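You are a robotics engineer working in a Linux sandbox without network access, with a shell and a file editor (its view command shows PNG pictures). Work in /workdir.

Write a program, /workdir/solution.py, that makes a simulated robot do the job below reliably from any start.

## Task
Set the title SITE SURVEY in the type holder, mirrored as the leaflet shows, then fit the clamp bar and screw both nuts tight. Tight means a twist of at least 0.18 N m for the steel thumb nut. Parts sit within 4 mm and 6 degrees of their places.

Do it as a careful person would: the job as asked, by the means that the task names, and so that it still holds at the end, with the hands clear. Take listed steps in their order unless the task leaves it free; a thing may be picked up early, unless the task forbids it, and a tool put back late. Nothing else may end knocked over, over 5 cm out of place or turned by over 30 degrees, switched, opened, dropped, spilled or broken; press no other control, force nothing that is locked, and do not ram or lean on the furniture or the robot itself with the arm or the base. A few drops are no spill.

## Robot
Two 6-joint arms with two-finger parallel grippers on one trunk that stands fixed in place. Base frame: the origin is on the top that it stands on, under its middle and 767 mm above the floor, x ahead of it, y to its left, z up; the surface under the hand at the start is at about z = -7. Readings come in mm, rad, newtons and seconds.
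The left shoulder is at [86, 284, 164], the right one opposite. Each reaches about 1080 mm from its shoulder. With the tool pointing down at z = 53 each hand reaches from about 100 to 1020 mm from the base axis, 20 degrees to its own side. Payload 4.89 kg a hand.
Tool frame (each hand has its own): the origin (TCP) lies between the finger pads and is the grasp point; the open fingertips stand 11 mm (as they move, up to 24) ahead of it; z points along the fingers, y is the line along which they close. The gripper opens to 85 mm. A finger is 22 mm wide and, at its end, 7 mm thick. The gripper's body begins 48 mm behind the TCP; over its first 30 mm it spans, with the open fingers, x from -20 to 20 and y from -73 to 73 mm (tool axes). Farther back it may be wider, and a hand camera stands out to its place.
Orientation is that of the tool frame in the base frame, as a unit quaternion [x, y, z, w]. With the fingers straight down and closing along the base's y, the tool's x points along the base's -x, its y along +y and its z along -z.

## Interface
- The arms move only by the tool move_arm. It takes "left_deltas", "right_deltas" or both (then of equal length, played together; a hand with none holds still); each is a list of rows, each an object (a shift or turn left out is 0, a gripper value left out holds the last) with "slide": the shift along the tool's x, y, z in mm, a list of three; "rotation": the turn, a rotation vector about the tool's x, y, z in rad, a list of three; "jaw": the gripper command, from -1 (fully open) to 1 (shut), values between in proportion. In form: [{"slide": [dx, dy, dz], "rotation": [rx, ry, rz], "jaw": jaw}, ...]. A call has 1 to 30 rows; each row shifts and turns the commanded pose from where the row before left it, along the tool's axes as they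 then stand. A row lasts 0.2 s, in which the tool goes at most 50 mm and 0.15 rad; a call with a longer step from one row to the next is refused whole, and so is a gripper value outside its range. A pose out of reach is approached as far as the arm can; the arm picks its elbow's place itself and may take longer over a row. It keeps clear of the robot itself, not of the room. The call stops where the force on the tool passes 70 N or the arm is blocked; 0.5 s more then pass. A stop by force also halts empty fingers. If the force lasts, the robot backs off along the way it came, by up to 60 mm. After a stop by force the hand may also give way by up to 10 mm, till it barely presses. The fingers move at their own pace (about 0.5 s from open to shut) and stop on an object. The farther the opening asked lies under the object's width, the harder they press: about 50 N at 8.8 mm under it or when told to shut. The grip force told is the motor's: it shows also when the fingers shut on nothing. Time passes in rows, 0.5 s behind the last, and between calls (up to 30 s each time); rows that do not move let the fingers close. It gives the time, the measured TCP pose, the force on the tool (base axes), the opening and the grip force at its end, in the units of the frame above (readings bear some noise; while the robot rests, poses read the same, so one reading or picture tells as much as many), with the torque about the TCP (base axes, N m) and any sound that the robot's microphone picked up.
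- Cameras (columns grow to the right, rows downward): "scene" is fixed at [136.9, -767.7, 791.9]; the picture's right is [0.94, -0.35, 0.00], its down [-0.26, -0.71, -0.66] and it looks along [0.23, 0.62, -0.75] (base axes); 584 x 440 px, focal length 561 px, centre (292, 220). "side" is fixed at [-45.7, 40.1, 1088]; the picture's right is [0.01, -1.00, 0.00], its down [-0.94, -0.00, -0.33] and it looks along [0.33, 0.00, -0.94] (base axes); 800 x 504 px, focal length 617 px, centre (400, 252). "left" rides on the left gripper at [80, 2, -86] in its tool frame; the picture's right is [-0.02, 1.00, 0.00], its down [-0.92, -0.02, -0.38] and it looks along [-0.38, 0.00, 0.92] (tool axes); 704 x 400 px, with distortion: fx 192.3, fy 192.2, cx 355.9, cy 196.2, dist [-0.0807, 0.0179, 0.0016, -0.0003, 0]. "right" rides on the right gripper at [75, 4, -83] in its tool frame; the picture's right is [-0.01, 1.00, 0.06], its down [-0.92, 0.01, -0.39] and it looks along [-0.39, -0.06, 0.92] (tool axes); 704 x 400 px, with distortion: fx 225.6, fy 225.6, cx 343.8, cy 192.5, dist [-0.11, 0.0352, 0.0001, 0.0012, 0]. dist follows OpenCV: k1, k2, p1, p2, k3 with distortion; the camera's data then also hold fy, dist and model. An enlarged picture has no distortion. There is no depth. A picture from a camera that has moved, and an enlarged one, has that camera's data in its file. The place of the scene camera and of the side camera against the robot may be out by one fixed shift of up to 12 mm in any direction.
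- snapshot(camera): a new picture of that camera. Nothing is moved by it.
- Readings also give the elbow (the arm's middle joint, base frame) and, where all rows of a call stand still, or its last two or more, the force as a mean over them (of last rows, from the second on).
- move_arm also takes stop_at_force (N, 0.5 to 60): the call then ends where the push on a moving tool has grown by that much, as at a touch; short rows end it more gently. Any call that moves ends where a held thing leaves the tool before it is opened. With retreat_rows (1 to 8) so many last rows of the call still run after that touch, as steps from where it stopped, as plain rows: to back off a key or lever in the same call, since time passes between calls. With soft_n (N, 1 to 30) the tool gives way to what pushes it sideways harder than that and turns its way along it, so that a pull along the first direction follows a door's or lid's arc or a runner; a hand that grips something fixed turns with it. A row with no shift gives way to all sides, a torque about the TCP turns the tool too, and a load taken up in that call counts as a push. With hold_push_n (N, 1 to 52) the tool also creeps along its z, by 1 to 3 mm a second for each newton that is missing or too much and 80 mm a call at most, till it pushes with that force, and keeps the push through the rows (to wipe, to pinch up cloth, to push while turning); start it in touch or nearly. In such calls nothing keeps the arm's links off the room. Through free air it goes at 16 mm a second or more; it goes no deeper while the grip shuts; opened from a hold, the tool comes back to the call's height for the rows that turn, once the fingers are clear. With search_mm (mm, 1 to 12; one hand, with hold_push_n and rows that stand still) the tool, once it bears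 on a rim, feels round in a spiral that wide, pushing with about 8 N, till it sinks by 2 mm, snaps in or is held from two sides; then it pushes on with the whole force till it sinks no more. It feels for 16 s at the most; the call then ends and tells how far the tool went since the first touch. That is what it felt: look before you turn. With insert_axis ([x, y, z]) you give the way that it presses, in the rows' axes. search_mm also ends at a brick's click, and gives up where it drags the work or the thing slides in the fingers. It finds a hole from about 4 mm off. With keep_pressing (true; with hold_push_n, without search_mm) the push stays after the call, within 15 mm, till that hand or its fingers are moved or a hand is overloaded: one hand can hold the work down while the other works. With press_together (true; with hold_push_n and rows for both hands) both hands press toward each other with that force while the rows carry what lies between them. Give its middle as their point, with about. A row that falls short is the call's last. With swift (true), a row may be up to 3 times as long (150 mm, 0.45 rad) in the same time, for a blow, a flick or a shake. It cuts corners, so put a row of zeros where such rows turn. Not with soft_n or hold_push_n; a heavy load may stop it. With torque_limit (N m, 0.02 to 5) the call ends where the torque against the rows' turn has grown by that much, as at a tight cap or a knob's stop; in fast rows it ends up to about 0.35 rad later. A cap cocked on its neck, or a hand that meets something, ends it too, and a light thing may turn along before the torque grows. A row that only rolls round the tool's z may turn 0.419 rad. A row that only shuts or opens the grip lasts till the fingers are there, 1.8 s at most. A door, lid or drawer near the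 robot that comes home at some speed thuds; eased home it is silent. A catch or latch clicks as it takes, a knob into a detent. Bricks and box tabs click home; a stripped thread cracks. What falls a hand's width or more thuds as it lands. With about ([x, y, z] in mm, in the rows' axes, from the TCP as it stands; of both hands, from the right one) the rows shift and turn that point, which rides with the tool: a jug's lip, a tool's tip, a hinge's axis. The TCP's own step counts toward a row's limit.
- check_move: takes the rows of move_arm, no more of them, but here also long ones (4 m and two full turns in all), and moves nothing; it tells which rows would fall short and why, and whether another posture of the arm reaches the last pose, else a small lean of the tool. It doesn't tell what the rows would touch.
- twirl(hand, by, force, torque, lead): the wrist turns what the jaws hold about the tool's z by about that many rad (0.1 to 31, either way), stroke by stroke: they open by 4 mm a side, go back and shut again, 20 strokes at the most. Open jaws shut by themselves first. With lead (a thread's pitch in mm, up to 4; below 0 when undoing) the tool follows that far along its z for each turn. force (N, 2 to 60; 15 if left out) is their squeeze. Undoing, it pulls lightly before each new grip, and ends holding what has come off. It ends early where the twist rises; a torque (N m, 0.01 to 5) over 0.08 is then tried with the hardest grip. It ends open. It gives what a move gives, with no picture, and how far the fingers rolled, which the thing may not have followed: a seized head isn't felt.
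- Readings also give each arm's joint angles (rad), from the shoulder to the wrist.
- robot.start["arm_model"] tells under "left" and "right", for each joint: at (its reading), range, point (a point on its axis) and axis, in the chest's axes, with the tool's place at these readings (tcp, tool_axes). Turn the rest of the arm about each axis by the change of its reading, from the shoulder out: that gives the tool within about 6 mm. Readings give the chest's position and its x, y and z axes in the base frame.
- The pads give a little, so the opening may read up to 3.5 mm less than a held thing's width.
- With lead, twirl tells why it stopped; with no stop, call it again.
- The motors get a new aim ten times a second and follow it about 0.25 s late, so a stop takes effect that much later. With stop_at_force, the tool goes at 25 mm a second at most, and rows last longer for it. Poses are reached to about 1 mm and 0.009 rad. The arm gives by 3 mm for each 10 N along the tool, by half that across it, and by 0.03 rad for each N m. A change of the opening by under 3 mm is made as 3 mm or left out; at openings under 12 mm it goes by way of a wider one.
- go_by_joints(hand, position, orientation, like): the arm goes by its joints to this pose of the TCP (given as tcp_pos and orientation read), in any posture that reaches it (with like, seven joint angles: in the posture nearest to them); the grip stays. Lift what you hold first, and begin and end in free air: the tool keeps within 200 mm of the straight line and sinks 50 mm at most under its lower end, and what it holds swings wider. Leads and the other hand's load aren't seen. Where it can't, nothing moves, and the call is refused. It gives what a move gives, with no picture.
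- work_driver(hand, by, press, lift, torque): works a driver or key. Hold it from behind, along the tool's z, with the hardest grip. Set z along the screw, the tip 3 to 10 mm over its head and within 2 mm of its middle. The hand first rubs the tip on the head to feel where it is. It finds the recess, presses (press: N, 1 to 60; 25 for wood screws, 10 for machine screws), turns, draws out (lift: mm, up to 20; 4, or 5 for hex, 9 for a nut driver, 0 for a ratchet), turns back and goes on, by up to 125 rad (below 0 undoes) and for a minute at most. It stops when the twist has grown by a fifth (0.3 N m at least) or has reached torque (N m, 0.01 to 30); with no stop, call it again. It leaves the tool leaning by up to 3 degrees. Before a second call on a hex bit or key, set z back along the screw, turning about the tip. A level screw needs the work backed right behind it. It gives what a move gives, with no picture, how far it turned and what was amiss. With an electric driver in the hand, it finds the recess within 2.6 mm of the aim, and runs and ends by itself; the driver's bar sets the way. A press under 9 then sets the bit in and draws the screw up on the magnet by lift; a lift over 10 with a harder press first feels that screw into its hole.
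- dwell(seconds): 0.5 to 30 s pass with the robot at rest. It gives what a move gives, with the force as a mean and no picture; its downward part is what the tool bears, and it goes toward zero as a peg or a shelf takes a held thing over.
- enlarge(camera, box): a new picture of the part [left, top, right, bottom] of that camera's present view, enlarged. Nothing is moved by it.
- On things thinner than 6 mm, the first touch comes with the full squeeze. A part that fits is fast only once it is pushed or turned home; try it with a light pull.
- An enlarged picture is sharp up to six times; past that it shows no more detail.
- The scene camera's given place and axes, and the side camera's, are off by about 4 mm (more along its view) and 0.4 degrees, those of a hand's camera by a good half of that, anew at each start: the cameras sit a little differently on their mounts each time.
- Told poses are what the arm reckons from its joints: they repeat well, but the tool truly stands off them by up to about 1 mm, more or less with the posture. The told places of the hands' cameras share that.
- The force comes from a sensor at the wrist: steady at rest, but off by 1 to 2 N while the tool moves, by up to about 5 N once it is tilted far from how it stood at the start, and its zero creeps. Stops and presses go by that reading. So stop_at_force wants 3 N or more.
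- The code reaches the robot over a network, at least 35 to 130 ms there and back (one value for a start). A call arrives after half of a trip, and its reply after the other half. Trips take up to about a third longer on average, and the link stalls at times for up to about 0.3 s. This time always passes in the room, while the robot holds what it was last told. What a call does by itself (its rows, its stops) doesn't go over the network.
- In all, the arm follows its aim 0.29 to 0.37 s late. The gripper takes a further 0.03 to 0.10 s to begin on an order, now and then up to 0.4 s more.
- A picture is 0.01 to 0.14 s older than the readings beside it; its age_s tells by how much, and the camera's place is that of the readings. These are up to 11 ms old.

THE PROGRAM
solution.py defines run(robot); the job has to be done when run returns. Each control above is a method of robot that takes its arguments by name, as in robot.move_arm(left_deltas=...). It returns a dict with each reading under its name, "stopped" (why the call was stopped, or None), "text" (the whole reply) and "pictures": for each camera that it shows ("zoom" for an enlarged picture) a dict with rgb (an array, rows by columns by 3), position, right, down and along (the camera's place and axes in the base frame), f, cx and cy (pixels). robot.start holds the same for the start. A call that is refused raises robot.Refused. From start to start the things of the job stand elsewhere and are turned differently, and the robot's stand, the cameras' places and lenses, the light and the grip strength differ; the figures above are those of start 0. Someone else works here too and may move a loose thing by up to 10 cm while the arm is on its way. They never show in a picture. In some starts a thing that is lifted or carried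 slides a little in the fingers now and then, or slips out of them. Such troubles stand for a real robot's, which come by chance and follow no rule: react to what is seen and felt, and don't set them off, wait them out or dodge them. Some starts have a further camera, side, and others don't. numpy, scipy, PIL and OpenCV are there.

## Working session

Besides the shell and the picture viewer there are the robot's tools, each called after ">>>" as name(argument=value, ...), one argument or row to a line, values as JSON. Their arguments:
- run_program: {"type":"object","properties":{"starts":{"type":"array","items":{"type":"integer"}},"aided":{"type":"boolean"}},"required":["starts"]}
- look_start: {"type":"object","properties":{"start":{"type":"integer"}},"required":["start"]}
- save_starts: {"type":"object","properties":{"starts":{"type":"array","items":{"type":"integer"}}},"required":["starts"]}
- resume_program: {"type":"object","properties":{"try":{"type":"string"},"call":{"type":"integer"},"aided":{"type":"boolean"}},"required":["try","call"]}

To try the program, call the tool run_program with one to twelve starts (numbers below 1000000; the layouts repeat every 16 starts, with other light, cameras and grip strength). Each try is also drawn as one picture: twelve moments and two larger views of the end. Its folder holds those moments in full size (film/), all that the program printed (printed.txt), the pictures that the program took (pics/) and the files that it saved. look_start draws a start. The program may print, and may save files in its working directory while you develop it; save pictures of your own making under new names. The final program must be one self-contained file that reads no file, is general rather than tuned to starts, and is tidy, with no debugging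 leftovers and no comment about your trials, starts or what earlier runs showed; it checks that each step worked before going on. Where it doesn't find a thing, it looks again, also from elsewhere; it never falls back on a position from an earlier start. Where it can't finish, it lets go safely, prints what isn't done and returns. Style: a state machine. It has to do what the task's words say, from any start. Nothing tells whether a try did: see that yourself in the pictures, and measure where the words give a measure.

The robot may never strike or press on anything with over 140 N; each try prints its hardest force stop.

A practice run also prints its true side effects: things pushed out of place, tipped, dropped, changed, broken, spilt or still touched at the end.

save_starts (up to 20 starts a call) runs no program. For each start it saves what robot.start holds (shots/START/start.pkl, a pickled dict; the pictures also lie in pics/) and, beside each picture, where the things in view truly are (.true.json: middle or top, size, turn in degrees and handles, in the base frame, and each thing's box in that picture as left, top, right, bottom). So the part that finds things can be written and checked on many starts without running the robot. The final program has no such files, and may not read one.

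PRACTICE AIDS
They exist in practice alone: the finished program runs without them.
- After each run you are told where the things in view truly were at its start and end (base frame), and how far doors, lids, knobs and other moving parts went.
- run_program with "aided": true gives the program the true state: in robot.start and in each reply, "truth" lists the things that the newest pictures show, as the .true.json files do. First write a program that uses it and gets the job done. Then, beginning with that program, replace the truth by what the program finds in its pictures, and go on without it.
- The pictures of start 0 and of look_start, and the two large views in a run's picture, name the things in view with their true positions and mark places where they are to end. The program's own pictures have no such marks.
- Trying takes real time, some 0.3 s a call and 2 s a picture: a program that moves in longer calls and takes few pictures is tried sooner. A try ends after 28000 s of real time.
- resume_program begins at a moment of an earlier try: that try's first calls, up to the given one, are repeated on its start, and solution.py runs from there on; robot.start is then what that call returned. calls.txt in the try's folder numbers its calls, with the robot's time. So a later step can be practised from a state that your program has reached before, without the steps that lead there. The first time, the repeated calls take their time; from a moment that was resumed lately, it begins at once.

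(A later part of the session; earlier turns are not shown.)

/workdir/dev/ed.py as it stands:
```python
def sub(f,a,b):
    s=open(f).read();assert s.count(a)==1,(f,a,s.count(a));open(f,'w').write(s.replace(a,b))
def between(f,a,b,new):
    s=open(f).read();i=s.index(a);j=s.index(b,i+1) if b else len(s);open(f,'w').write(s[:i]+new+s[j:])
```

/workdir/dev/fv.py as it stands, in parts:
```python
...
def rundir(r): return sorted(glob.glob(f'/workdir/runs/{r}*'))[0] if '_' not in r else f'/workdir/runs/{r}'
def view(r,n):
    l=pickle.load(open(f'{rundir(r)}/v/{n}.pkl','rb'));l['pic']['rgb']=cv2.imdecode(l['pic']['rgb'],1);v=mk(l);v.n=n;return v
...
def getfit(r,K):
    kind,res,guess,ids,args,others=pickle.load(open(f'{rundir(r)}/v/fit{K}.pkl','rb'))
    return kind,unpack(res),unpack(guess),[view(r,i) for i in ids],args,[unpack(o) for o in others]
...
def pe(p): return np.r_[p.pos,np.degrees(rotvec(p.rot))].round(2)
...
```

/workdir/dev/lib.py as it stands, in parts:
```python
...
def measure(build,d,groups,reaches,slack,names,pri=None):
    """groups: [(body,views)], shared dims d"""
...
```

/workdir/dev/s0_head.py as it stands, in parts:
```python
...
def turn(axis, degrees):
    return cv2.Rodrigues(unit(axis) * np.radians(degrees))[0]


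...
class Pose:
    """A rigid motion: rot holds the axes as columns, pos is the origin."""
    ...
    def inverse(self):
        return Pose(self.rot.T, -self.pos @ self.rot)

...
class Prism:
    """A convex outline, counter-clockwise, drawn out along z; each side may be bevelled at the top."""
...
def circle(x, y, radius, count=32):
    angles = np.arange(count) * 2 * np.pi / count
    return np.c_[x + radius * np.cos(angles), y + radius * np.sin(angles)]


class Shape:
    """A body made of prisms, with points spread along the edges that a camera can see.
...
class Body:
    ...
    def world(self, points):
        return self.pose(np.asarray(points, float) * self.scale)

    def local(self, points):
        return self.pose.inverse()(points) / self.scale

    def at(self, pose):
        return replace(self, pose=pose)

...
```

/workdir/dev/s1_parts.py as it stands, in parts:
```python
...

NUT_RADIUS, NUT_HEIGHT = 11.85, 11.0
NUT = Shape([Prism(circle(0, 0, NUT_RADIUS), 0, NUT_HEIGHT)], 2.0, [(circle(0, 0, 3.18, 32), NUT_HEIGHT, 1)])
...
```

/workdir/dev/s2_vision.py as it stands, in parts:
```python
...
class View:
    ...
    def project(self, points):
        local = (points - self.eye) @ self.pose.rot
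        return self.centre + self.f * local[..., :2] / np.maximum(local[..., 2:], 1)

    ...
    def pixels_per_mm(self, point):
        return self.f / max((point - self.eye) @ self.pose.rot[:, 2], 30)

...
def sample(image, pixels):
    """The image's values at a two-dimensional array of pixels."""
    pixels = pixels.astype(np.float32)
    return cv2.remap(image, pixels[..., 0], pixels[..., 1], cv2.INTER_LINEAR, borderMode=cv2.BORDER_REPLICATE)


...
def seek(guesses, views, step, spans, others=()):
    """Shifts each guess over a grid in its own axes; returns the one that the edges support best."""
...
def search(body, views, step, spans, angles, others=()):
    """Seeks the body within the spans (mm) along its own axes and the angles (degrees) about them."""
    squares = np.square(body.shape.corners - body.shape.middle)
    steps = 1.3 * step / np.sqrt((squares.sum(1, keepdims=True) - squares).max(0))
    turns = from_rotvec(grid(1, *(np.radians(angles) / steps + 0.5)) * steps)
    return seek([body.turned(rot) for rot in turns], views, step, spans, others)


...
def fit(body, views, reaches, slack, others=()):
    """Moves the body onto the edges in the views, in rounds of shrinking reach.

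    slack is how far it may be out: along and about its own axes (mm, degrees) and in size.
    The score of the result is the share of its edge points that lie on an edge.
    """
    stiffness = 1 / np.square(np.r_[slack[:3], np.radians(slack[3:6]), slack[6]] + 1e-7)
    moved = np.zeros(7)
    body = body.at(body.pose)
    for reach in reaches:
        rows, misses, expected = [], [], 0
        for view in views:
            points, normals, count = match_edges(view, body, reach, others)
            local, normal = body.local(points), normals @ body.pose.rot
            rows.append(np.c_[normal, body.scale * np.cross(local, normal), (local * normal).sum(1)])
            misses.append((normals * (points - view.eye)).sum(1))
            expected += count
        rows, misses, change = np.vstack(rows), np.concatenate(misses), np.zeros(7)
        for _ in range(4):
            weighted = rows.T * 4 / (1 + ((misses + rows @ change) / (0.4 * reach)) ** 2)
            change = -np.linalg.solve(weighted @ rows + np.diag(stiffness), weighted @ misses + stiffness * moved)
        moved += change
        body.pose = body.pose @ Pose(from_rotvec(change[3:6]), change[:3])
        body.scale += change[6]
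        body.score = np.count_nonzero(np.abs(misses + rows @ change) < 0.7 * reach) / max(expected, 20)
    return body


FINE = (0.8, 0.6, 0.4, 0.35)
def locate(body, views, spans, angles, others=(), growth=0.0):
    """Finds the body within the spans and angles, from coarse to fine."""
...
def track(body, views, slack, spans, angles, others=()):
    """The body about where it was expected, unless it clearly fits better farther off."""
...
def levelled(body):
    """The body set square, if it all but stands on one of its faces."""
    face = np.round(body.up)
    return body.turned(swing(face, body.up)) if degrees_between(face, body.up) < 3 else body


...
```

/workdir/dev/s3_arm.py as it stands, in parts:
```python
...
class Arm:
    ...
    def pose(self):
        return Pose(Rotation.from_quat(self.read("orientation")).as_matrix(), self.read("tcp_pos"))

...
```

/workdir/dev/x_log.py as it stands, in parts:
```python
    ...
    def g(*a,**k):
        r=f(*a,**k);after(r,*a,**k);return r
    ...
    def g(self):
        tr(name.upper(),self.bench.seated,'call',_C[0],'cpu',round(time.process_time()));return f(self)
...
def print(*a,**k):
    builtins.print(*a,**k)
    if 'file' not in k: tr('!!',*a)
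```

View /workdir/pics/a.png

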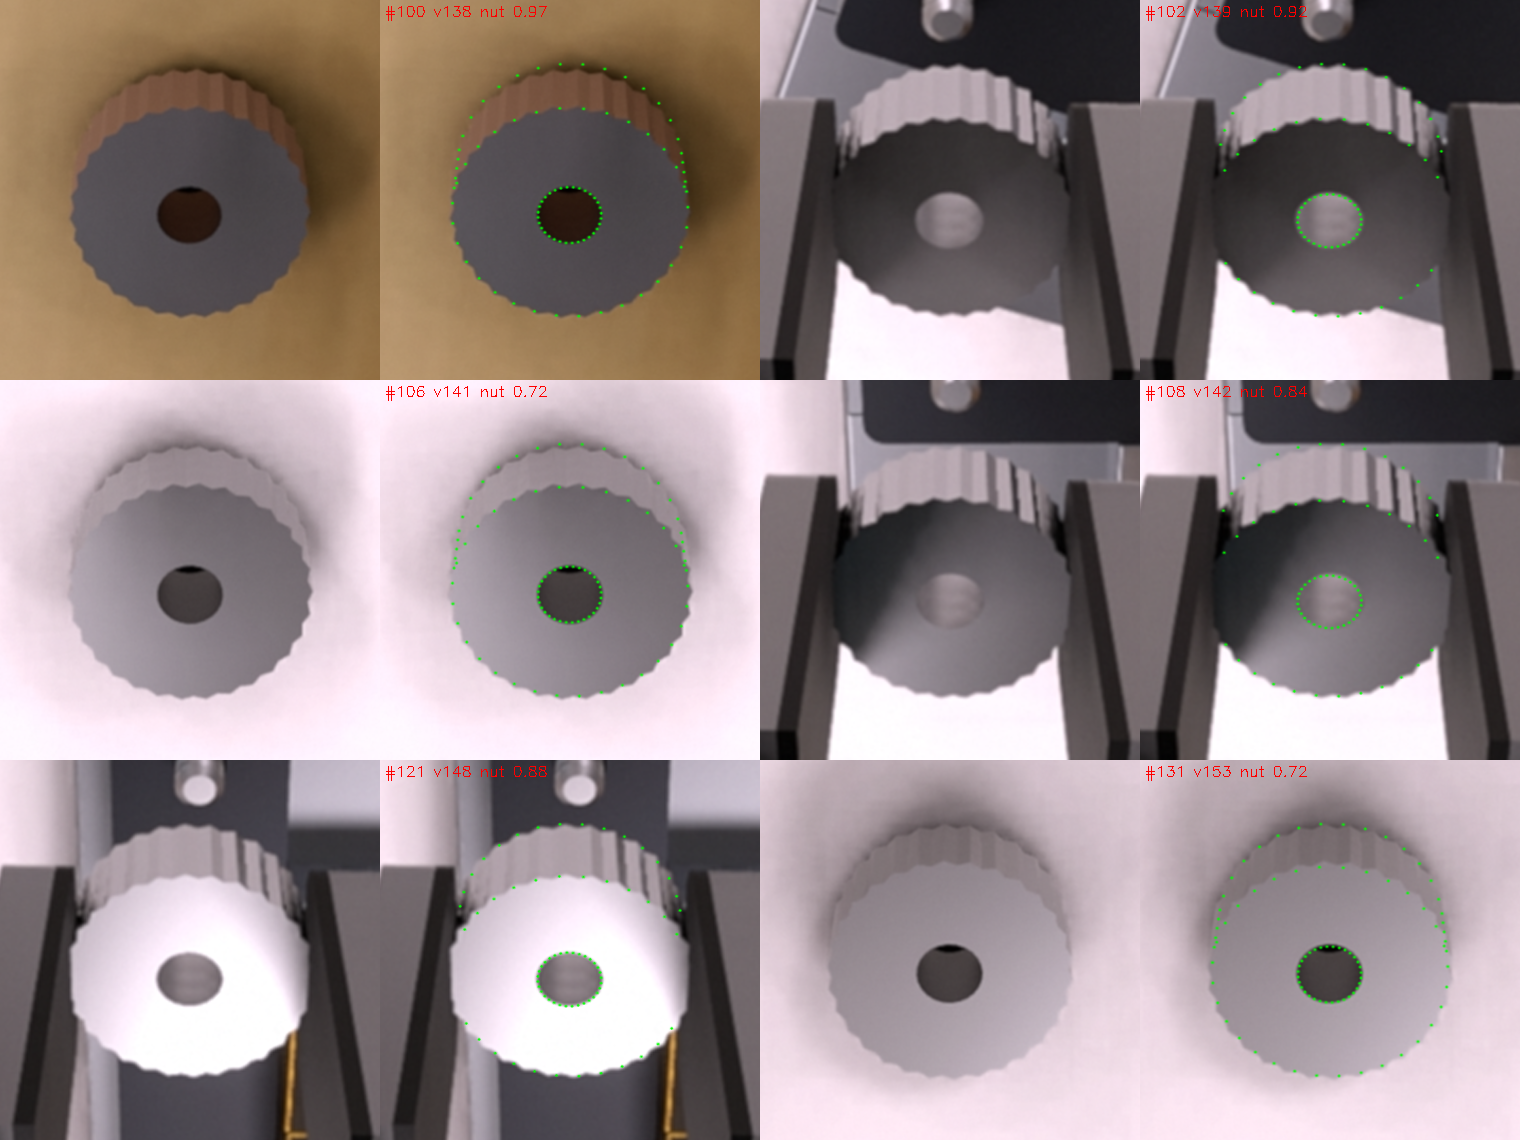

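```bash
cd /workdir/dev; cat > t18.py <<'EOF'
from fv import *
def build(d): return Shape([Prism(circle(0,0,d[0]),0,d[1])],1.0,[(circle(0,0,d[2],32),d[1],1)])
v=view('016',138)
for t in v.l['truth']:
    if 'nut' in t['name'] or 'holder' in t['name']: print(t)
import re
for line in open(rundir('016')+'/trace.txt'):
    if "'nut'" in line and 'locate' in line and re.search(r'\[\d+, \d+\]',line):
        print(line.strip());K=int(re.search(r'#(\d+)',line)[1])
        kind,res,guess,V,args,others=getfit('016',K)
        b=levelled(res)
        measure(build,[11.85,11,3.18],[(b,V)],(.8,.6,.5,.5,.5),(5,5,5,0,0,0),'r h hole');print(b.pose.pos)
EOF
python3 t18.py
```

```text
{'name': 'type holder', 'centre': [350.0, 27.0, 6.0], 'size': [247.0, 62.0, 28.0], 'yaw': 1.0, 'tilt': 0, 'foot_top_z': [-8.0, 20.0]}
{'name': 'steel thumb nut', 'centre': [413.0, 297.0, 3.0], 'size': [23.0, 23.0, 11.0], 'yaw': 122.0, 'tilt': 0, 'foot_top_z': [-2.0, 9.0]}
{'name': 'steel thumb nut', 'centre': [344.0, 159.0, 3.0], 'size': [23.0, 23.0, 11.0], 'yaw': 102.0, 'tilt': 0, 'foot_top_z': [-2.0, 9.0]}
112.7    locate #3 [40, 41] 'nut' at [413.8 295.6   4.3] yaw -0.0 up [ 0.01 -0.02  1.  ] sc 0.966 score 0.79 [-0.12  1.56  0.76 -0.87 -0.45 -0.01]
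{'r': 11.86, 'h': 11.08, 'hole': 3.15} mad 0.130
[413.81 295.72  -1.05]
117.8    locate #4 [42, 43] 'nut' at [344.  158.3   4.1] yaw -0.0 up [0.01 0.   1.  ] sc 0.966 score 0.89 [ 0.08  0.77 -0.96  0.16 -0.57 -0.01]
{'r': 11.87, 'h': 8.87, 'hole': 3.15} mad 0.075
[343.98 158.24   0.81]
956.9    locate #138 [156, 157] 'nut' at [ 238.6 -100.6   -1.6] yaw 0.2 up [ 0.02 -0.02  1.  ] sc 0.966 score 0.82 [-2.25 -0.66  2.72 -0.94 -0.87 -0.  ]
{'r': 11.84, 'h': 10.83, 'hole': 3.23} mad 0.127
[ 238.54 -100.56   -6.73]
```

```bash
cd /workdir/dev; python3 fv.py 016 c2 s430 116 135 139
```

```text
(no output)
```

View /workdir/pics/a.png

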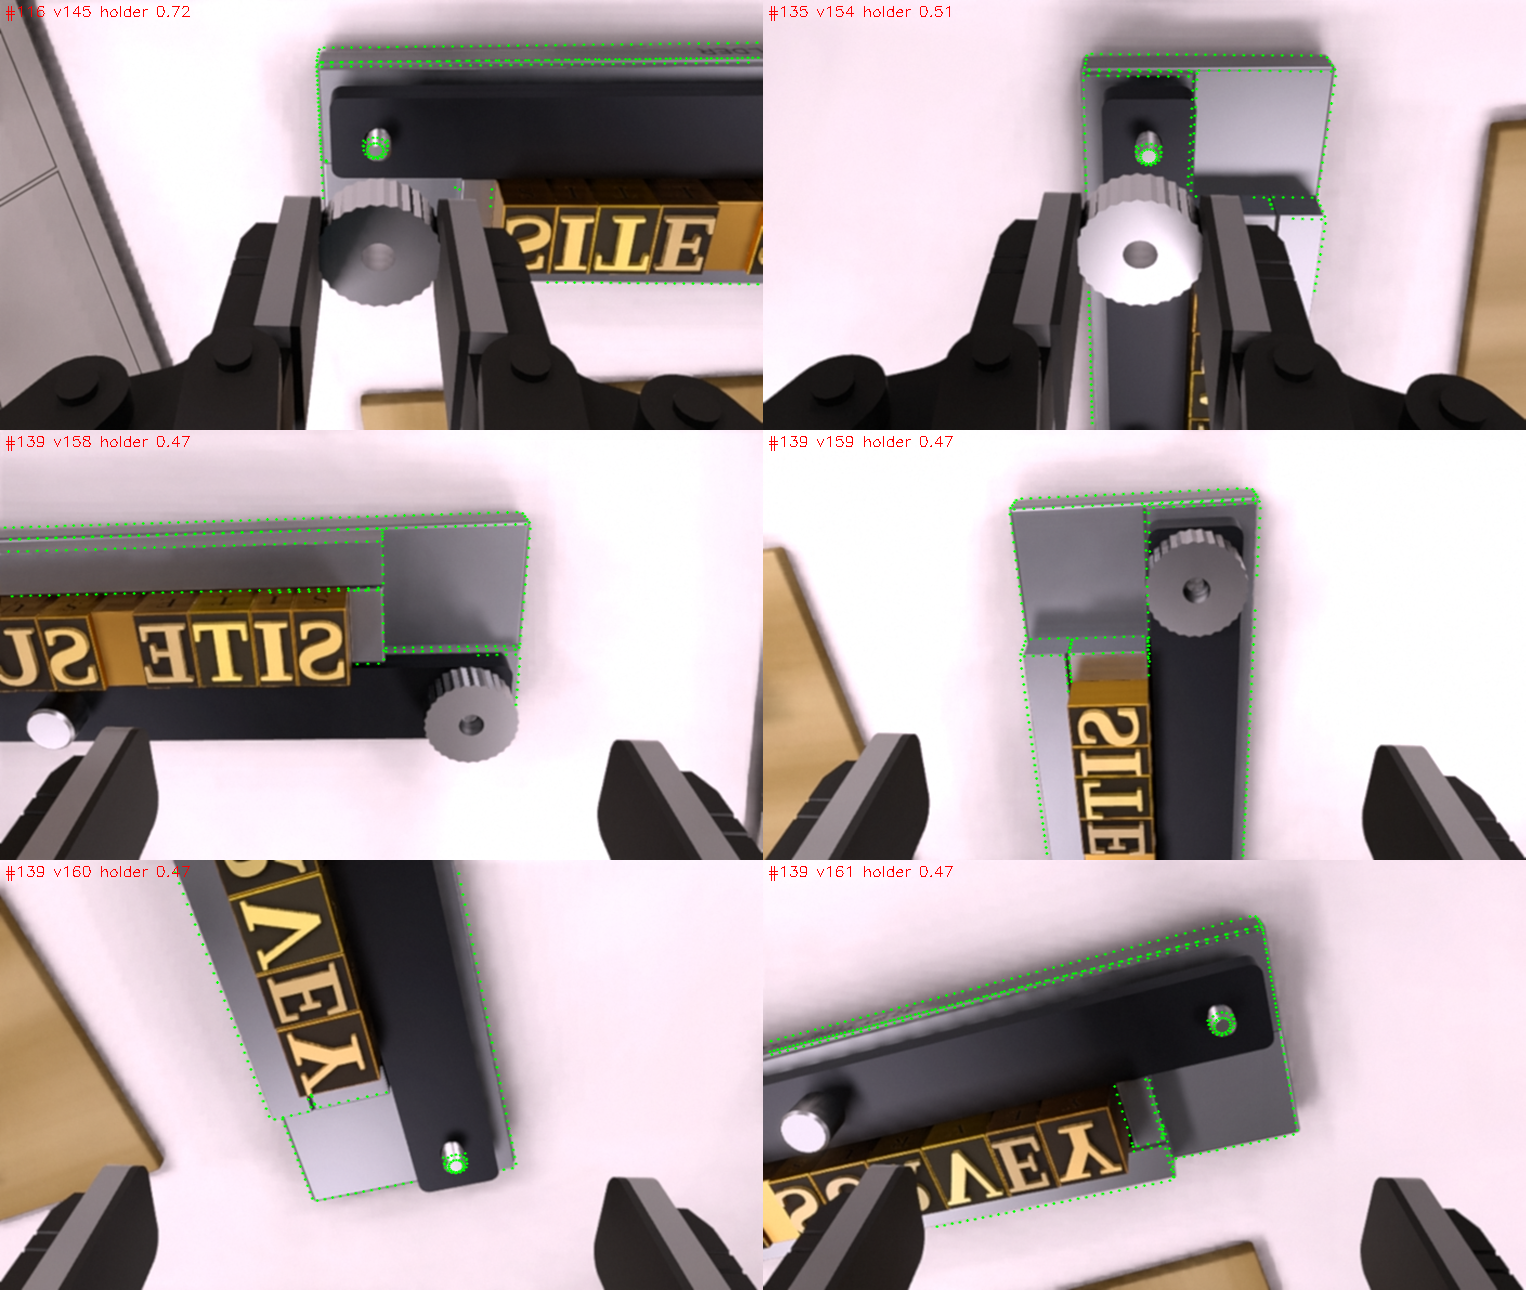

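```bash
cd /workdir; sed -n '1,/FIT_BAR/p' runs/016_start3/trace.txt | grep -v "    mv\|grip \|CHOOSE\|locate #[0-9]* \[[0-9]*\] " | cut -c1-170 | head -150
```

```text
   0.0 PREPARE 0 call 0 cpu 0
   6.0 SURVEY 0 call 2 cpu 0
   9.3   cal 0.98
  26.9   cal 1.00
  37.5   leads holder [(349, 26, 10, 0.96, 0.75), (348, 26, 15, 0.94, 0.75), (348, 26, 4, 0.98, 0.73), (348, 27, 21, 0.92, 0.73)]
  67.6    locate #1 [32, 33, 34, 35] 'holder' at [348.2  26.1   6. ] yaw 0.6 up [ 0. -0.  1.] sc 0.966 score 0.56 [-0.76  0.57 -3.76 -0.   -0.   -0.23]
  67.6   leads bar [(292, 215, 11, 0.97, 0.8), (295, 228, 14, 0.97, 0.6), (290, 202, 15, 0.97, 0.59), (286, 183, 14, 0.97, 0.53)]
  88.4    locate #2 [36, 37, 38, 39] 'bar' at [292.5 216.5  13.7] yaw 79.7 up [-0.05 -0.03  1.  ] sc 0.966 score 0.58 [ 1.68 -0.73  3.17 -1.8   2.76  0.85]
  88.4   leads nut [(414, 294, 4, 0.97, 0.68), (344, 158, 5, 0.97, 0.64), (426, 156, -2, 0.97, 0.48), (333, -178, 7, 0.97, 0.41)]
 112.7    locate #3 [40, 41] 'nut' at [413.8 295.6   4.3] yaw -0.0 up [ 0.01 -0.02  1.  ] sc 0.966 score 0.79 [-0.12  1.56  0.76 -0.87 -0.45 -0.01]
 117.8    locate #4 [42, 43] 'nut' at [344.  158.3   4.1] yaw -0.0 up [0.01 0.   1.  ] sc 0.966 score 0.89 [ 0.08  0.77 -0.96  0.16 -0.57 -0.01]
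 123.4   identify #5 [44, 45] ' ' at [334.2 369.    8.4] yaw -92.2 up [0. 0. 1.] sc 0.966 score 0.88 0.00
 128.1   identify #6 [44, 45, 46] ' ' at [334.  368.9   8.3] yaw -92.3 up [0. 0. 1.] sc 0.966 score 0.86 0.00
 139.9   identify #7 [47, 48] 'U' at [181.7 285.9   2.8] yaw 11.8 up [ 0. -0.  1.] sc 0.966 score 0.89 0.38
 146.2   identify #8 [49, 50] 'S' at [485.9 222.5   3.9] yaw -124.0 up [-0.  0.  1.] sc 0.966 score 0.87 0.44
 153.2   identify #9 [51, 52] 'T' at [495.5 159.9   4.4] yaw 178.2 up [-0.  0.  1.] sc 0.966 score 0.83 0.34
 158.7   identify #10 [53, 54] 'S' at [382.8 161.6   9.2] yaw -108.4 up [0. 0. 1.] sc 0.966 score 0.90 0.46
 164.5   identify #11 [55, 56] 'L' at [425.3 157.3  10.4] yaw -176.1 up [ 0. -0.  1.] sc 0.973 score 0.93 0.40
 175.3   identify #12 [57, 58] 'E' at [ 383.3 -177.5    3.4] yaw -176.6 up [0. 0. 1.] sc 0.966 score 0.78 0.37
 180.5   identify #13 [59, 60] 'R' at [ 329.7 -178.5    3.4] yaw -89.5 up [-0.  0.  1.] sc 0.966 score 0.85 0.38
 186.0   identify #14 [61, 62] 'I' at [ 409.8 -229.9    9.4] yaw 38.5 up [ 0. -0.  1.] sc 0.966 score 0.98 0.46
 191.8   identify #15 [63, 64] 'E' at [ 289.9 -248.1    9.6] yaw 102.9 up [-0.  0.  1.] sc 0.966 score 0.86 0.34
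 197.8   identify #16 [65, 66] 'N' at [ 460.5 -252.8    8.1] yaw -80.3 up [-0. -0.  1.] sc 0.962 score 0.73 0.43
 203.5   identify #17 [67, 68] 'Y' at [ 361.5 -288.2    9.3] yaw -31.2 up [-0. -0.  1.] sc 0.966 score 0.97 0.44
 208.8   identify #18 [69, 70] 'V' at [ 352.7 -375.4    9. ] yaw 105.7 up [ 0. -0.  1.] sc 0.966 score 0.90 0.44
 214.4   identify #19 [71, 72] 'O' at [ 484.3 -397.7    8.5] yaw 99.6 up [-0. -0.  1.] sc 0.963 score 0.74 0.41
 214.4 PICK 0 call 192 cpu 60
 214.4   grasp 'S' at [382.8 161.6   9.2] yaw -108.4 up [0. 0. 1.] sc 0.966 score 0.90 right rest None lean 0 roll -158 play 6 room 5.87 rough 0.00
 219.0   track #20 [73] 'S' 0.92 [-1.3  -0.75 -0.   -0.   -0.   -0.08] 0.34
 227.0 SET_PIECE 0 call 201 cpu 60
 230.7   track #22 [74] 'holder' 0.61 [ 0.76  0.1  -0.01  0.    0.    0.08]
 232.0   track #23 [75] 'S' 0.95 [ 0.39 -0.18 -0.08  0.08 -0.52  0.07] 0.09
 242.2 VERIFY 0 call 213 cpu 60
 242.2   track #24 [76] 'S' 0.93 [ 0.79  1.17 -0.02 -0.08 -0.03  0.23] 0.32
 242.2 PICK 1 call 214 cpu 60
 242.2   grasp 'I' at [ 409.8 -229.9    9.4] yaw 38.5 up [ 0. -0.  1.] sc 0.966 score 0.98 right rest None lean 0 roll -150 play 14 room 14.84 rough 0.00
 247.2   track #25 [77] 'I' 0.92 [ 0.06  0.09 -0.    0.    0.    0.29] 0.35
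 252.9 SET_PIECE 1 call 221 cpu 61
 262.8   track #27 [78] 'holder' 0.70 [-0.01  1.2  -0.02  0.    0.    0.22]
 264.1   track #28 [79] 'I' 1.00 [ 0.15  0.56 -0.13 -0.03  0.79  0.1 ] 0.24
 273.1 VERIFY 1 call 233 cpu 61
 273.1   track #29 [80] 'I' 0.98 [ 0.33 -0.13 -0.   -0.02 -0.03 -0.05] 0.38
 273.1 PICK 2 call 234 cpu 61
 273.1   grasp 'T' at [495.5 159.9   4.4] yaw 178.2 up [-0.  0.  1.] sc 0.966 score 0.83 right rest None lean 0 roll -44 play 14 room 14.04 rough 0.00
 278.8   track #30 [81] 'T' 0.93 [ 1.33 -0.98 -0.   -0.    0.    0.15] 0.26
 284.7 SET_PIECE 2 call 241 cpu 61
 290.2   track #32 [82] 'holder' 0.61 [ 0.   -0.06 -0.03  0.    0.   -0.02]
 291.6   track #33 [83] 'T' 0.94 [ 0.03  0.43 -0.31  0.13  0.66  0.08] 0.20
 300.1 VERIFY 2 call 251 cpu 62
 300.1   track #34 [84] 'T' 1.00 [-0.35 -0.04  0.01  0.01  0.01  0.13] 0.38
 300.1 PICK 3 call 252 cpu 62
 300.1   grasp 'E' at [ 383.3 -177.5    3.4] yaw -176.6 up [0. 0. 1.] sc 0.966 score 0.78 right rest None lean 0 roll -14 play 14 room 25.00 rough 0.00
 305.9   track #36 [85] 'E' 0.89 [ 0.19 -0.38 -0.   -0.    0.   -0.46] 0.23
 313.2 SET_PIECE 3 call 260 cpu 62
 318.7   track #38 [86] 'holder' 0.64 [-0.01 -0.13 -0.03  0.    0.    0.02]
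 320.0   track #39 [87] 'E' 0.98 [ 0.29  0.48 -0.19 -0.17  0.54 -0.12] 0.22
 327.9 VERIFY 3 call 270 cpu 62
 327.9   track #40 [88] 'E' 0.99 [ 0.1  -0.04  0.01 -0.02 -0.04 -0.12] 0.37
 327.9 PICK 4 call 271 cpu 62
 327.9   grasp ' ' at [334.  368.9   8.3] yaw -92.3 up [0. 0. 1.] sc 0.966 score 0.86 left rest None lean 0 roll -112 play 14 room 25.00 rough 0.00
 337.7   track #42 [89] ' ' 0.87 [ 0.23  0.35  0.    0.   -0.   -0.16] 0.00
 344.8 SET_PIECE 4 call 281 cpu 63
 348.7   track #44 [90] 'holder' 0.60 [ 1.24 -0.85  0.   -0.   -0.    0.3 ]
 350.0   track #46 [91] ' ' 0.81 [-0.66  0.26  1.43  0.    0.   -0.  ] 0.00
 360.4 VERIFY 4 call 293 cpu 63
 360.4   track #48 [92] ' ' 0.64 [-0.25 -0.1   0.05 -0.04  0.02  0.11] 0.00
 360.4 PICK 5 call 294 cpu 63
 360.4   grasp 'S' at [485.9 222.5   3.9] yaw -124.0 up [-0.  0.  1.] sc 0.966 score 0.87 left rest None lean 0 roll -117 play 14 room 25.00 rough 0.00
 364.8   track #49 [93] 'S' 0.90 [-0.13  0.14 -0.    0.   -0.    0.24] 0.33
 370.7 SET_PIECE 5 call 301 cpu 63
 374.7   track #51 [94] 'holder' 0.61 [-0.17 -0.48  0.02 -0.   -0.   -0.09]
 376.1   track #52 [95] 'S' 0.94 [ 0.53  0.21  0.03 -0.04 -0.19  0.09] 0.34
 386.5 VERIFY 5 call 313 cpu 64
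 386.5   track #53 [96] 'S' 0.92 [ 0.15 -0.01  0.03 -0.1  -0.02  0.21] 0.35
 386.5 PICK 6 call 314 cpu 64
 386.5   grasp 'U' at [181.7 285.9   2.8] yaw 11.8 up [ 0. -0.  1.] sc 0.966 score 0.89 left rest [0. 0. 1.] lean 24 roll 5 play 14 room 11.95 rough 0.06
 389.2   track #55 [97] 'U' 0.83 [ 1.07  0.79 -0.   -0.    0.    0.05] 0.41
 390.3   call 318 move_arm left hand out of reach, approached as far as the arm can: row 1 (row 1: the arm would meet the robot's body; short by 17.0 mm and 0.017 rad)
 390.3 !! PICK: the left arm fell short of its goal.
 390.3 RECOVER 6 call 318 cpu 64
 392.8 RECHECK 6 call 320 cpu 64
 398.5   identify #56 [98, 99] 'U' at [181.9 286.    3.2] yaw 12.1 up [-0. -0.  1.] sc 0.966 score 0.91 0.35
 410.2    locate #57 [100, 101, 102, 103] 'holder' at [349.6  26.3   6.8] yaw 1.1 up [ 0. -0.  1.] sc 0.966 score 0.49 [-0.38  0.31  0.83  0.   -0.   -0.07]
 410.2 PICK 6 call 338 cpu 66
 410.2   grasp 'U' at [181.9 286.    3.2] yaw 12.1 up [-0. -0.  1.] sc 0.966 score 0.91 left rest [0. 0. 1.] lean 28 roll 138 play 14 room 25.00 rough 0.41
 420.5   track #59 [104] 'U' 0.90 [-0.96  0.36  0.   -0.   -0.   -0.15] 0.50
 426.5 PUT_DOWN 6 call 346 cpu 67
 429.5   track #61 [105] 'U' 0.82 [ 0.55  0.88 -0.81 -0.12 -0.11 -0.24] 0.37
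 435.6   call 351 move_arm stopped in row 15 (left hand): the force on the tool changed by as much as was asked; the commanded pose now lies on the row's line, as far alo
 435.6   touch True [0.85 0.53 3.4 ] [-1.   1.3  0.2]
 438.5 RECHECK 6 call 353 cpu 67
 443.4   identify #62 [106, 107] 'U' at [481.3 399.3   3.7] yaw -0.2 up [ 0. -0.  1.] sc 0.966 score 0.82 0.40
 463.1    locate #63 [108, 109, 110, 111] 'holder' at [349.3  26.2   6.6] yaw 1.0 up [0. 0. 1.] sc 0.966 score 0.49 [-0.38 -0.04 -0.22  0.    0.   -0.1 ]
 463.1 PICK 6 call 372 cpu 70
 463.1   grasp 'U' at [481.3 399.3   3.7] yaw -0.2 up [ 0. -0.  1.] sc 0.966 score 0.82 left rest None lean 0 roll -16 play 14 room 25.00 rough 0.00
 470.2   track #64 [112] 'U' 0.96 [ 0.02  0.49 -0.   -0.   -0.    0.46] 0.30
 476.1 SET_PIECE 6 call 379 cpu 70
 478.9   track #66 [113] 'holder' 0.63 [ 0.69 -0.04 -0.    0.   -0.    0.17]
 480.2   track #67 [114] 'U' 0.94 [ 0.23  0.32  0.15 -0.17 -0.23  0.04] 0.29
 488.1 VERIFY 6 call 389 cpu 70
 488.1   track #69 [115] 'U' 0.90 [-0.23  0.13 -0.   -0.    0.    0.39] 0.40
 488.1 PICK 7 call 390 cpu 70
 488.1   grasp 'R' at [ 329.7 -178.5    3.4] yaw -89.5 up [-0.  0.  1.] sc 0.966 score 0.85 left rest None lean 0 roll -36 play 14 room 25.00 rough 0.00
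 491.6   track #70 [116] 'R' 0.91 [ 1.19  0.23 -0.   -0.   -0.    0.23] 0.30
 499.4 SET_PIECE 7 call 399 cpu 70
 502.7   track #72 [117] 'holder' 0.59 [-0.05  0.22  0.    0.   -0.    0.09]
 504.3   track #73 [118] 'R' 0.97 [-0.23  0.1   0.17  0.05 -0.05  0.08] 0.26
 513.1 VERIFY 7 call 410 cpu 71
 513.1   track #74 [119] 'R' 0.92 [-0.16 -0.32  0.01 -0.1  -0.02  0.14] 0.40
 513.1 PICK 8 call 411 cpu 71
 513.1   grasp 'V' at [ 352.7 -375.4    9. ] yaw 105.7 up [ 0. -0.  1.] sc 0.966 score 0.90 right rest None lean 0 roll 125 play 14 room 25.00 rough 0.00
 519.9   track #75 [120] 'V' 0.94 [ 0.1  -0.31 -0.    0.   -0.   -0.08] 0.35
 529.2 SET_PIECE 8 call 423 cpu 71
 533.5   track #77 [121] 'holder' 0.52 [-0.54  0.84 -0.03  0.   -0.   -0.22]
 534.9   track #78 [122] 'V' 0.98 [ 0.06 -0.86  0.04  0.21 -0.17  0.04] 0.21
 543.2 VERIFY 8 call 433 cpu 72
 543.2   track #80 [123] 'V' 0.82 [ 0.27 -0.11  0.02 -0.03 -0.05 -0.06] 0.40
 543.2 PICK 9 call 434 cpu 72
 543.2   grasp 'E' at [ 289.9 -248.1    9.6] yaw 102.9 up [-0.  0.  1.] sc 0.966 score 0.86 right rest None lean 0 roll 95 play 14 room 25.00 rough 0.00
 547.4   track #82 [124] 'E' 0.86 [ 0.05 -0.06 -0.    0.   -0.   -0.34] 0.20
 553.4 SET_PIECE 9 call 441 cpu 72
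 557.2   track #84 [125] 'holder' 0.50 [ 0.   -0.13 -0.03  0.   -0.    0.02]
 558.9   track #85 [126] 'E' 0.96 [-0.13 -0.23 -0.13  0.24 -0.12 -0.03] 0.13
 569.3 VERIFY 9 call 453 cpu 73
 569.3   track #86 [127] 'E' 0.94 [ 0.36  0.01 -0.01  0.05 -0.01 -0.12] 0.37
 569.3 PICK 10 call 454 cpu 73
 569.3   grasp 'Y' at [ 361.5 -288.2    9.3] yaw -31.2 up [-0. -0.  1.] sc 0.966 score 0.97 right rest None lean 0 roll -31 play 14 room 25.00 rough 0.00
 572.0   track #87 [128] 'Y' 0.95 [ 0.08 -0.09  0.    0.   -0.   -0.17] 0.35
 583.5 SET_PIECE 10 call 466 cpu 73
 586.1   track #89 [129] 'holder' 0.53 [-0.02  0.32 -0.04  0.   -0.    0.14]
 587.5   track #91 [130] 'Y' 0.88 [-0.09  0.4  -0.08  0.26  0.2   0.03] 0.26
 596.5 VERIFY 10 call 477 cpu 73
 596.5   track #93 [131] 'Y' 0.88 [-0.06 -0.25  0.    0.12 -0.06 -0.01] 0.39
 596.5 PICK 11 call 478 cpu 73
 596.5   grasp 'bar' at [292.5 216.5  13.7] yaw 79.7 up [-0.05 -0.03  1.  ] sc 0.966 score 0.58 left rest None lean 3 roll 2 play 14 room 25.00 rough 0.00
 602.9    locate #94 [132, 133] 'bar' at [292.1 216.6  13.7] yaw 79.8 up [-0.05 -0.03  1.  ] sc 0.966 score 0.88 [ 0.01  0.48 -0.    0.11 -0.08  0.12]
 602.9   track #95 [132, 133] 'bar' 0.87 [ 0.02  0.47 -0.    0.02 -0.01  0.09]
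 609.3 FIT_BAR 11 call 488 cpu 74
```

```bash
cd /workdir/dev; cat > t19.py <<'EOF'
from fv import *
for K in (100,119,140):
    kind,res,guess,V,args,others=getfit('016',K);v=V[0]
    for z,lo,hi in ((11,10.8,12.8),(11,2.4,4)):
        a=np.radians(np.arange(0,360,.5));r=np.arange(lo,hi,.02)
        P=np.dstack([np.outer(np.cos(a),r),np.outer(np.sin(a),r),np.full((len(a),len(r)),z)])
        im=sample(cv2.GaussianBlur(v.rgb.astype(np.float32),(0,0),.7),v.project(res.world(P)));g=np.linalg.norm(im[:,10:]-im[:,:-10],axis=2)
        e=r[5:-5][g.argmax(1)];eye=res.local(v.eye);back=(np.cos(a)*eye[0]+np.sin(a)*eye[1]<0) if lo>5 else np.ones(len(a),bool)
        F=[abs(np.mean((e[back]-e[back].mean())*np.exp(-1j*n*a[back]))) for n in range(40)];n=int(np.argmax(F[5:])+5)
        ph=np.angle(np.mean((e[back]-e[back].mean())*np.exp(-1j*n*a[back])))
        t=((n*a+ph)/(2*np.pi))%1
        print(K,n,e[back].mean().round(3),[round(float(np.median(e[back&(abs((t-i/10+.5)%1-.5)<.05)])),2) for i in range(10)] if lo>5 else '',v.pixels_per_mm(res.middle))
EOF
python3 t19.py; python3 fv.py 016 raw c4 s380 42 46 48 6
```

```text
100 30 11.775 [11.95, 11.9, 11.82, 11.74, 11.66, 11.61, 11.66, 11.74, 11.8, 11.9] 7.183085390733268
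100 18 3.202  7.183085390733268
119 30 11.876 [12.06, 12.0, 11.9, 11.84, 11.74, 11.69, 11.74, 11.83, 11.92, 12.02] 7.074877890958187
119 6 3.181  7.074877890958187
140 30 11.796 [11.98, 11.94, 11.84, 11.75, 11.66, 11.64, 11.68, 11.74, 11.84, 11.92] 7.070552768771741
140 6 3.196  7.070552768771741
```

View /workdir/pics/a.png

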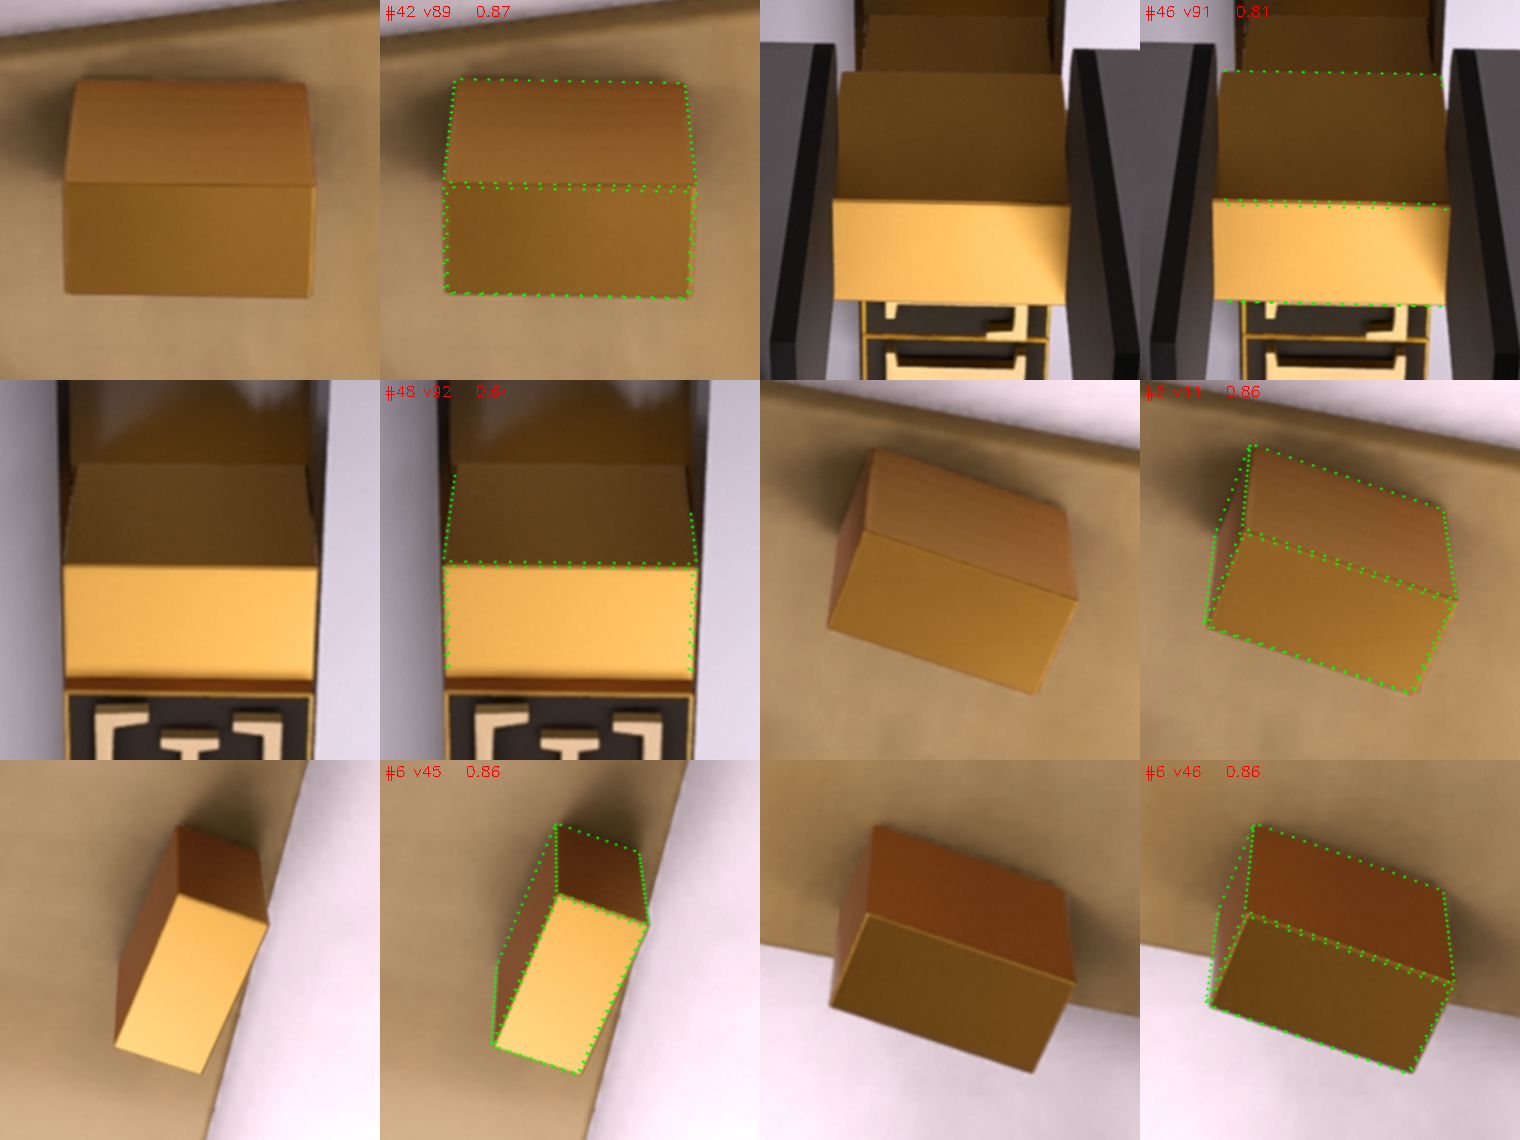

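```bash
cd /workdir/dev; python3 - <<'EOF'
from ed import *
sub('s2_vision.py',"np.abs(misses + rows @ change) < 0.7 * reach)","np.abs(misses + rows @ change) < reach)")
sub('s1_parts.py',"NUT_RADIUS, NUT_HEIGHT = 11.85, 11.0","NUT_RADIUS, NUT_HEIGHT = 11.8, 11.0")
EOF
cat > t20.py <<'EOF'
from fv import *
r=sys.argv[1];N=len(glob.glob(rundir(r)+'/v/fit*.pkl'))
for K in range(1,min(N,147)+1):
    kind,res,guess,V,args,others=getfit(r,K)
    if kind!='track': continue
    sl,sp,an=args
    near=fit(seek([guess],V,.5,sl[:3],others),V,FINE,(*sl,0),others);far=locate(guess,V,sp,an,others)
    w=[track(guess.at(guess.pose@Pose(turn(Z,a),d)),V,*args,others).score for a,d in ((0,(9,9,0)),(20,(-12,3,0)))]
    if res.name in ('nut',' ','holder','bar'): print(K,repr(res.name),'old %.2f near %.2f far %.2f'%(res.score,near.score,far.score),pe(guess.pose.inverse()@near.pose)[:3],pe(guess.pose.inverse()@far.pose)[:3],'false',np.round(w,2))
EOF
python3 t20.py 016
```

```text
22 'holder' old 0.61 near 0.76 far 0.77 [ 0.76  0.1  -0.01] [0.76 0.1  0.  ] false [0.77 0.11]
27 'holder' old 0.70 near 0.82 far 0.81 [-0.01  1.2  -0.02] [-0.01  1.2   0.  ] false [0.6  0.17]
32 'holder' old 0.61 near 0.76 far 0.77 [ 0.   -0.06 -0.03] [ 0.16 -0.06  0.  ] false [0.59 0.15]
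38 'holder' old 0.64 near 0.78 far 0.79 [-0.01 -0.13 -0.03] [-0.01 -0.12  0.  ] false [0.48 0.18]
42 ' ' old 0.87 near 0.94 far 0.94 [0.23 0.35 0.  ] [0.23 0.35 0.  ] false [0.38 0.44]
44 'holder' old 0.60 near 0.73 far 0.73 [ 1.24 -0.85  0.  ] [ 1.24 -0.85 -0.  ] false [0.35 0.22]
46 ' ' old 0.81 near 0.82 far 0.94 [0.18 0.33 0.12] [-0.66  0.26  1.43] false [0.51 0.43]
48 ' ' old 0.64 near 0.92 far 0.93 [-0.25 -0.1   0.05] [-0.2  -0.08  0.  ] false [0.17 0.58]
51 'holder' old 0.61 near 0.72 far 0.72 [-0.17 -0.48  0.02] [-0.16 -0.48 -0.  ] false [0.38 0.13]
66 'holder' old 0.63 near 0.75 far 0.75 [ 0.69 -0.04 -0.  ] [ 0.7  -0.04  0.  ] false [0.58 0.15]
72 'holder' old 0.59 near 0.73 far 0.73 [-0.05  0.22  0.  ] [-0.05  0.22  0.  ] false [0.41 0.16]
77 'holder' old 0.52 near 0.66 far 0.66 [-0.54  0.84 -0.03] [-0.56  0.83  0.  ] false [0.51 0.22]
84 'holder' old 0.50 near 0.67 far 0.70 [ 0.   -0.13 -0.03] [ 0.03  0.01 -0.  ] false [0.5  0.19]
89 'holder' old 0.53 near 0.71 far 0.70 [-0.02  0.32 -0.04] [-0.03  0.35  0.  ] false [0.46 0.18]
95 'bar' old 0.87 near 0.89 far 0.89 [ 0.02  0.47 -0.  ] [ 0.02  0.48 -0.  ] false [0.28 0.15]
96 'bar' old 1.00 near 1.00 far 0.99 [ 0.14  0.19 -0.91] [ 0.65  0.12 -0.99] false [0.58 0.14]
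98 'holder' old 0.64 near 0.83 far 0.81 [ 0.18 -1.56  0.08] [-0.22 -1.58  0.  ] false [0.23 0.15]
99 'bar' old 0.94 near 0.96 far 0.97 [ 0.36 -0.08 -0.1 ] [ 0.37 -0.    0.  ] false [0.17 0.12]
100 'nut' old 0.97 near 0.97 far 0.97 [-0.11  0.18 -0.  ] [-0.11  0.18 -0.  ] false [0.24 0.31]
102 'nut' old 0.92 near 0.81 far 0.97 [ 0.53 -0.18 -0.01] [ 3.16 -0.14 -2.57] false [0.36 0.52]
104 'nut' old 0.77 near 0.89 far 0.91 [ 0.55 -0.81  0.02] [ 1.07 -0.8  -0.52] false [0.25 0.36]
106 'nut' old 0.72 near 0.85 far 0.89 [-1.64  0.67 -0.  ] [-1.65  0.68  0.  ] false [0.25 0.31]
108 'nut' old 0.84 near 0.87 far 0.89 [ 1.59 -0.39  0.12] [ 1.27 -0.3   0.72] false [0.5  0.44]
110 'nut' old 0.80 near 0.86 far 0.92 [-0.12 -0.09  0.01] [ 0.66 -0.07 -0.75] false [0.36 0.34]
112 'nut' old 0.67 near 0.82 far 0.83 [-0.95  0.37  0.  ] [-0.95  0.38  0.  ] false [0.19 0.43]
114 'nut' old 0.89 near 0.94 far 0.94 [0.74 0.39 0.1 ] [0.78 0.41 0.26] false [0.37 0.47]
116 'holder' old 0.72 near 0.84 far 0.79 [ 0.54 -0.96 -0.02] [ 0.35 -1.47 -0.  ] false [0.48 0.25]
117 'nut' old 0.93 near 0.95 far 0.96 [ 0.39 -0.76  0.05] [ 0.4  -0.78  0.  ] false [0.22 0.45]
119 'nut' old 0.85 near 0.92 far 0.92 [ 0.38  0.19 -0.  ] [ 0.38  0.19 -0.  ] false [0.17 0.49]
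121 'nut' old 0.88 near 0.86 far 0.93 [0.47 0.97 0.  ] [ 1.96  0.98 -1.49] false [0.33 0.39]
123 'nut' old 0.89 near 0.93 far 0.94 [-1.12 -0.33 -0.01] [-1.63 -0.34  0.59] false [0.27 0.34]
125 'nut' old 0.75 near 0.92 far 0.92 [-0.87 -0.29  0.  ] [-0.87 -0.29  0.  ] false [0.15 0.41]
127 'nut' old 0.82 near 0.83 far 0.89 [1.45 0.29 0.06] [1.03 0.28 0.81] false [0.43 0.41]
129 'nut' old 0.88 near 0.96 far 0.93 [ 0.41  0.2  -0.42] [-0.73  0.26  1.1 ] false [0.19 0.36]
131 'nut' old 0.72 near 0.81 far 0.82 [-1.38 -0.61  0.  ] [-1.41 -0.6   0.  ] false [0.1  0.38]
133 'nut' old 0.78 near 0.82 far 0.90 [ 1.07 -0.05  0.09] [ 1.   -0.05  0.58] false [0.38 0.38]
135 'holder' old 0.51 near 0.58 far 0.70 [ 0.09  2.1  -0.01] [0.44 0.21 0.  ] false [0.44 0.23]
137 'nut' old 0.86 near 0.97 far 0.93 [-0.34  0.45  0.06] [-1.07  0.42  1.12] false [0.35 0.37]
140 'nut' old 0.91 near 0.93 far 0.93 [ 0.08 -0.05  0.  ] [ 0.08 -0.06  0.  ] false [0.18 0.38]
142 'nut' old 0.81 near 0.84 far 0.85 [ 0.53 -0.42  0.04] [ 3.42 -0.38 -2.97] false [0.5  0.42]
144 'holder' old 0.51 near 0.71 far 0.68 [-0.77  0.26  0.  ] [-0.81  0.25  0.  ] false [0.43 0.14]
145 'nut' old 0.95 near 0.96 far 0.96 [-0.31  1.48 -0.02] [-0.3   1.46 -0.  ] false [0.38 0.28]
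147 'holder' old 0.46 near 0.64 far 0.61 [-0.38  0.11 -0.04] [-0.3   0.89  0.  ] false [0.63 0.13]
```

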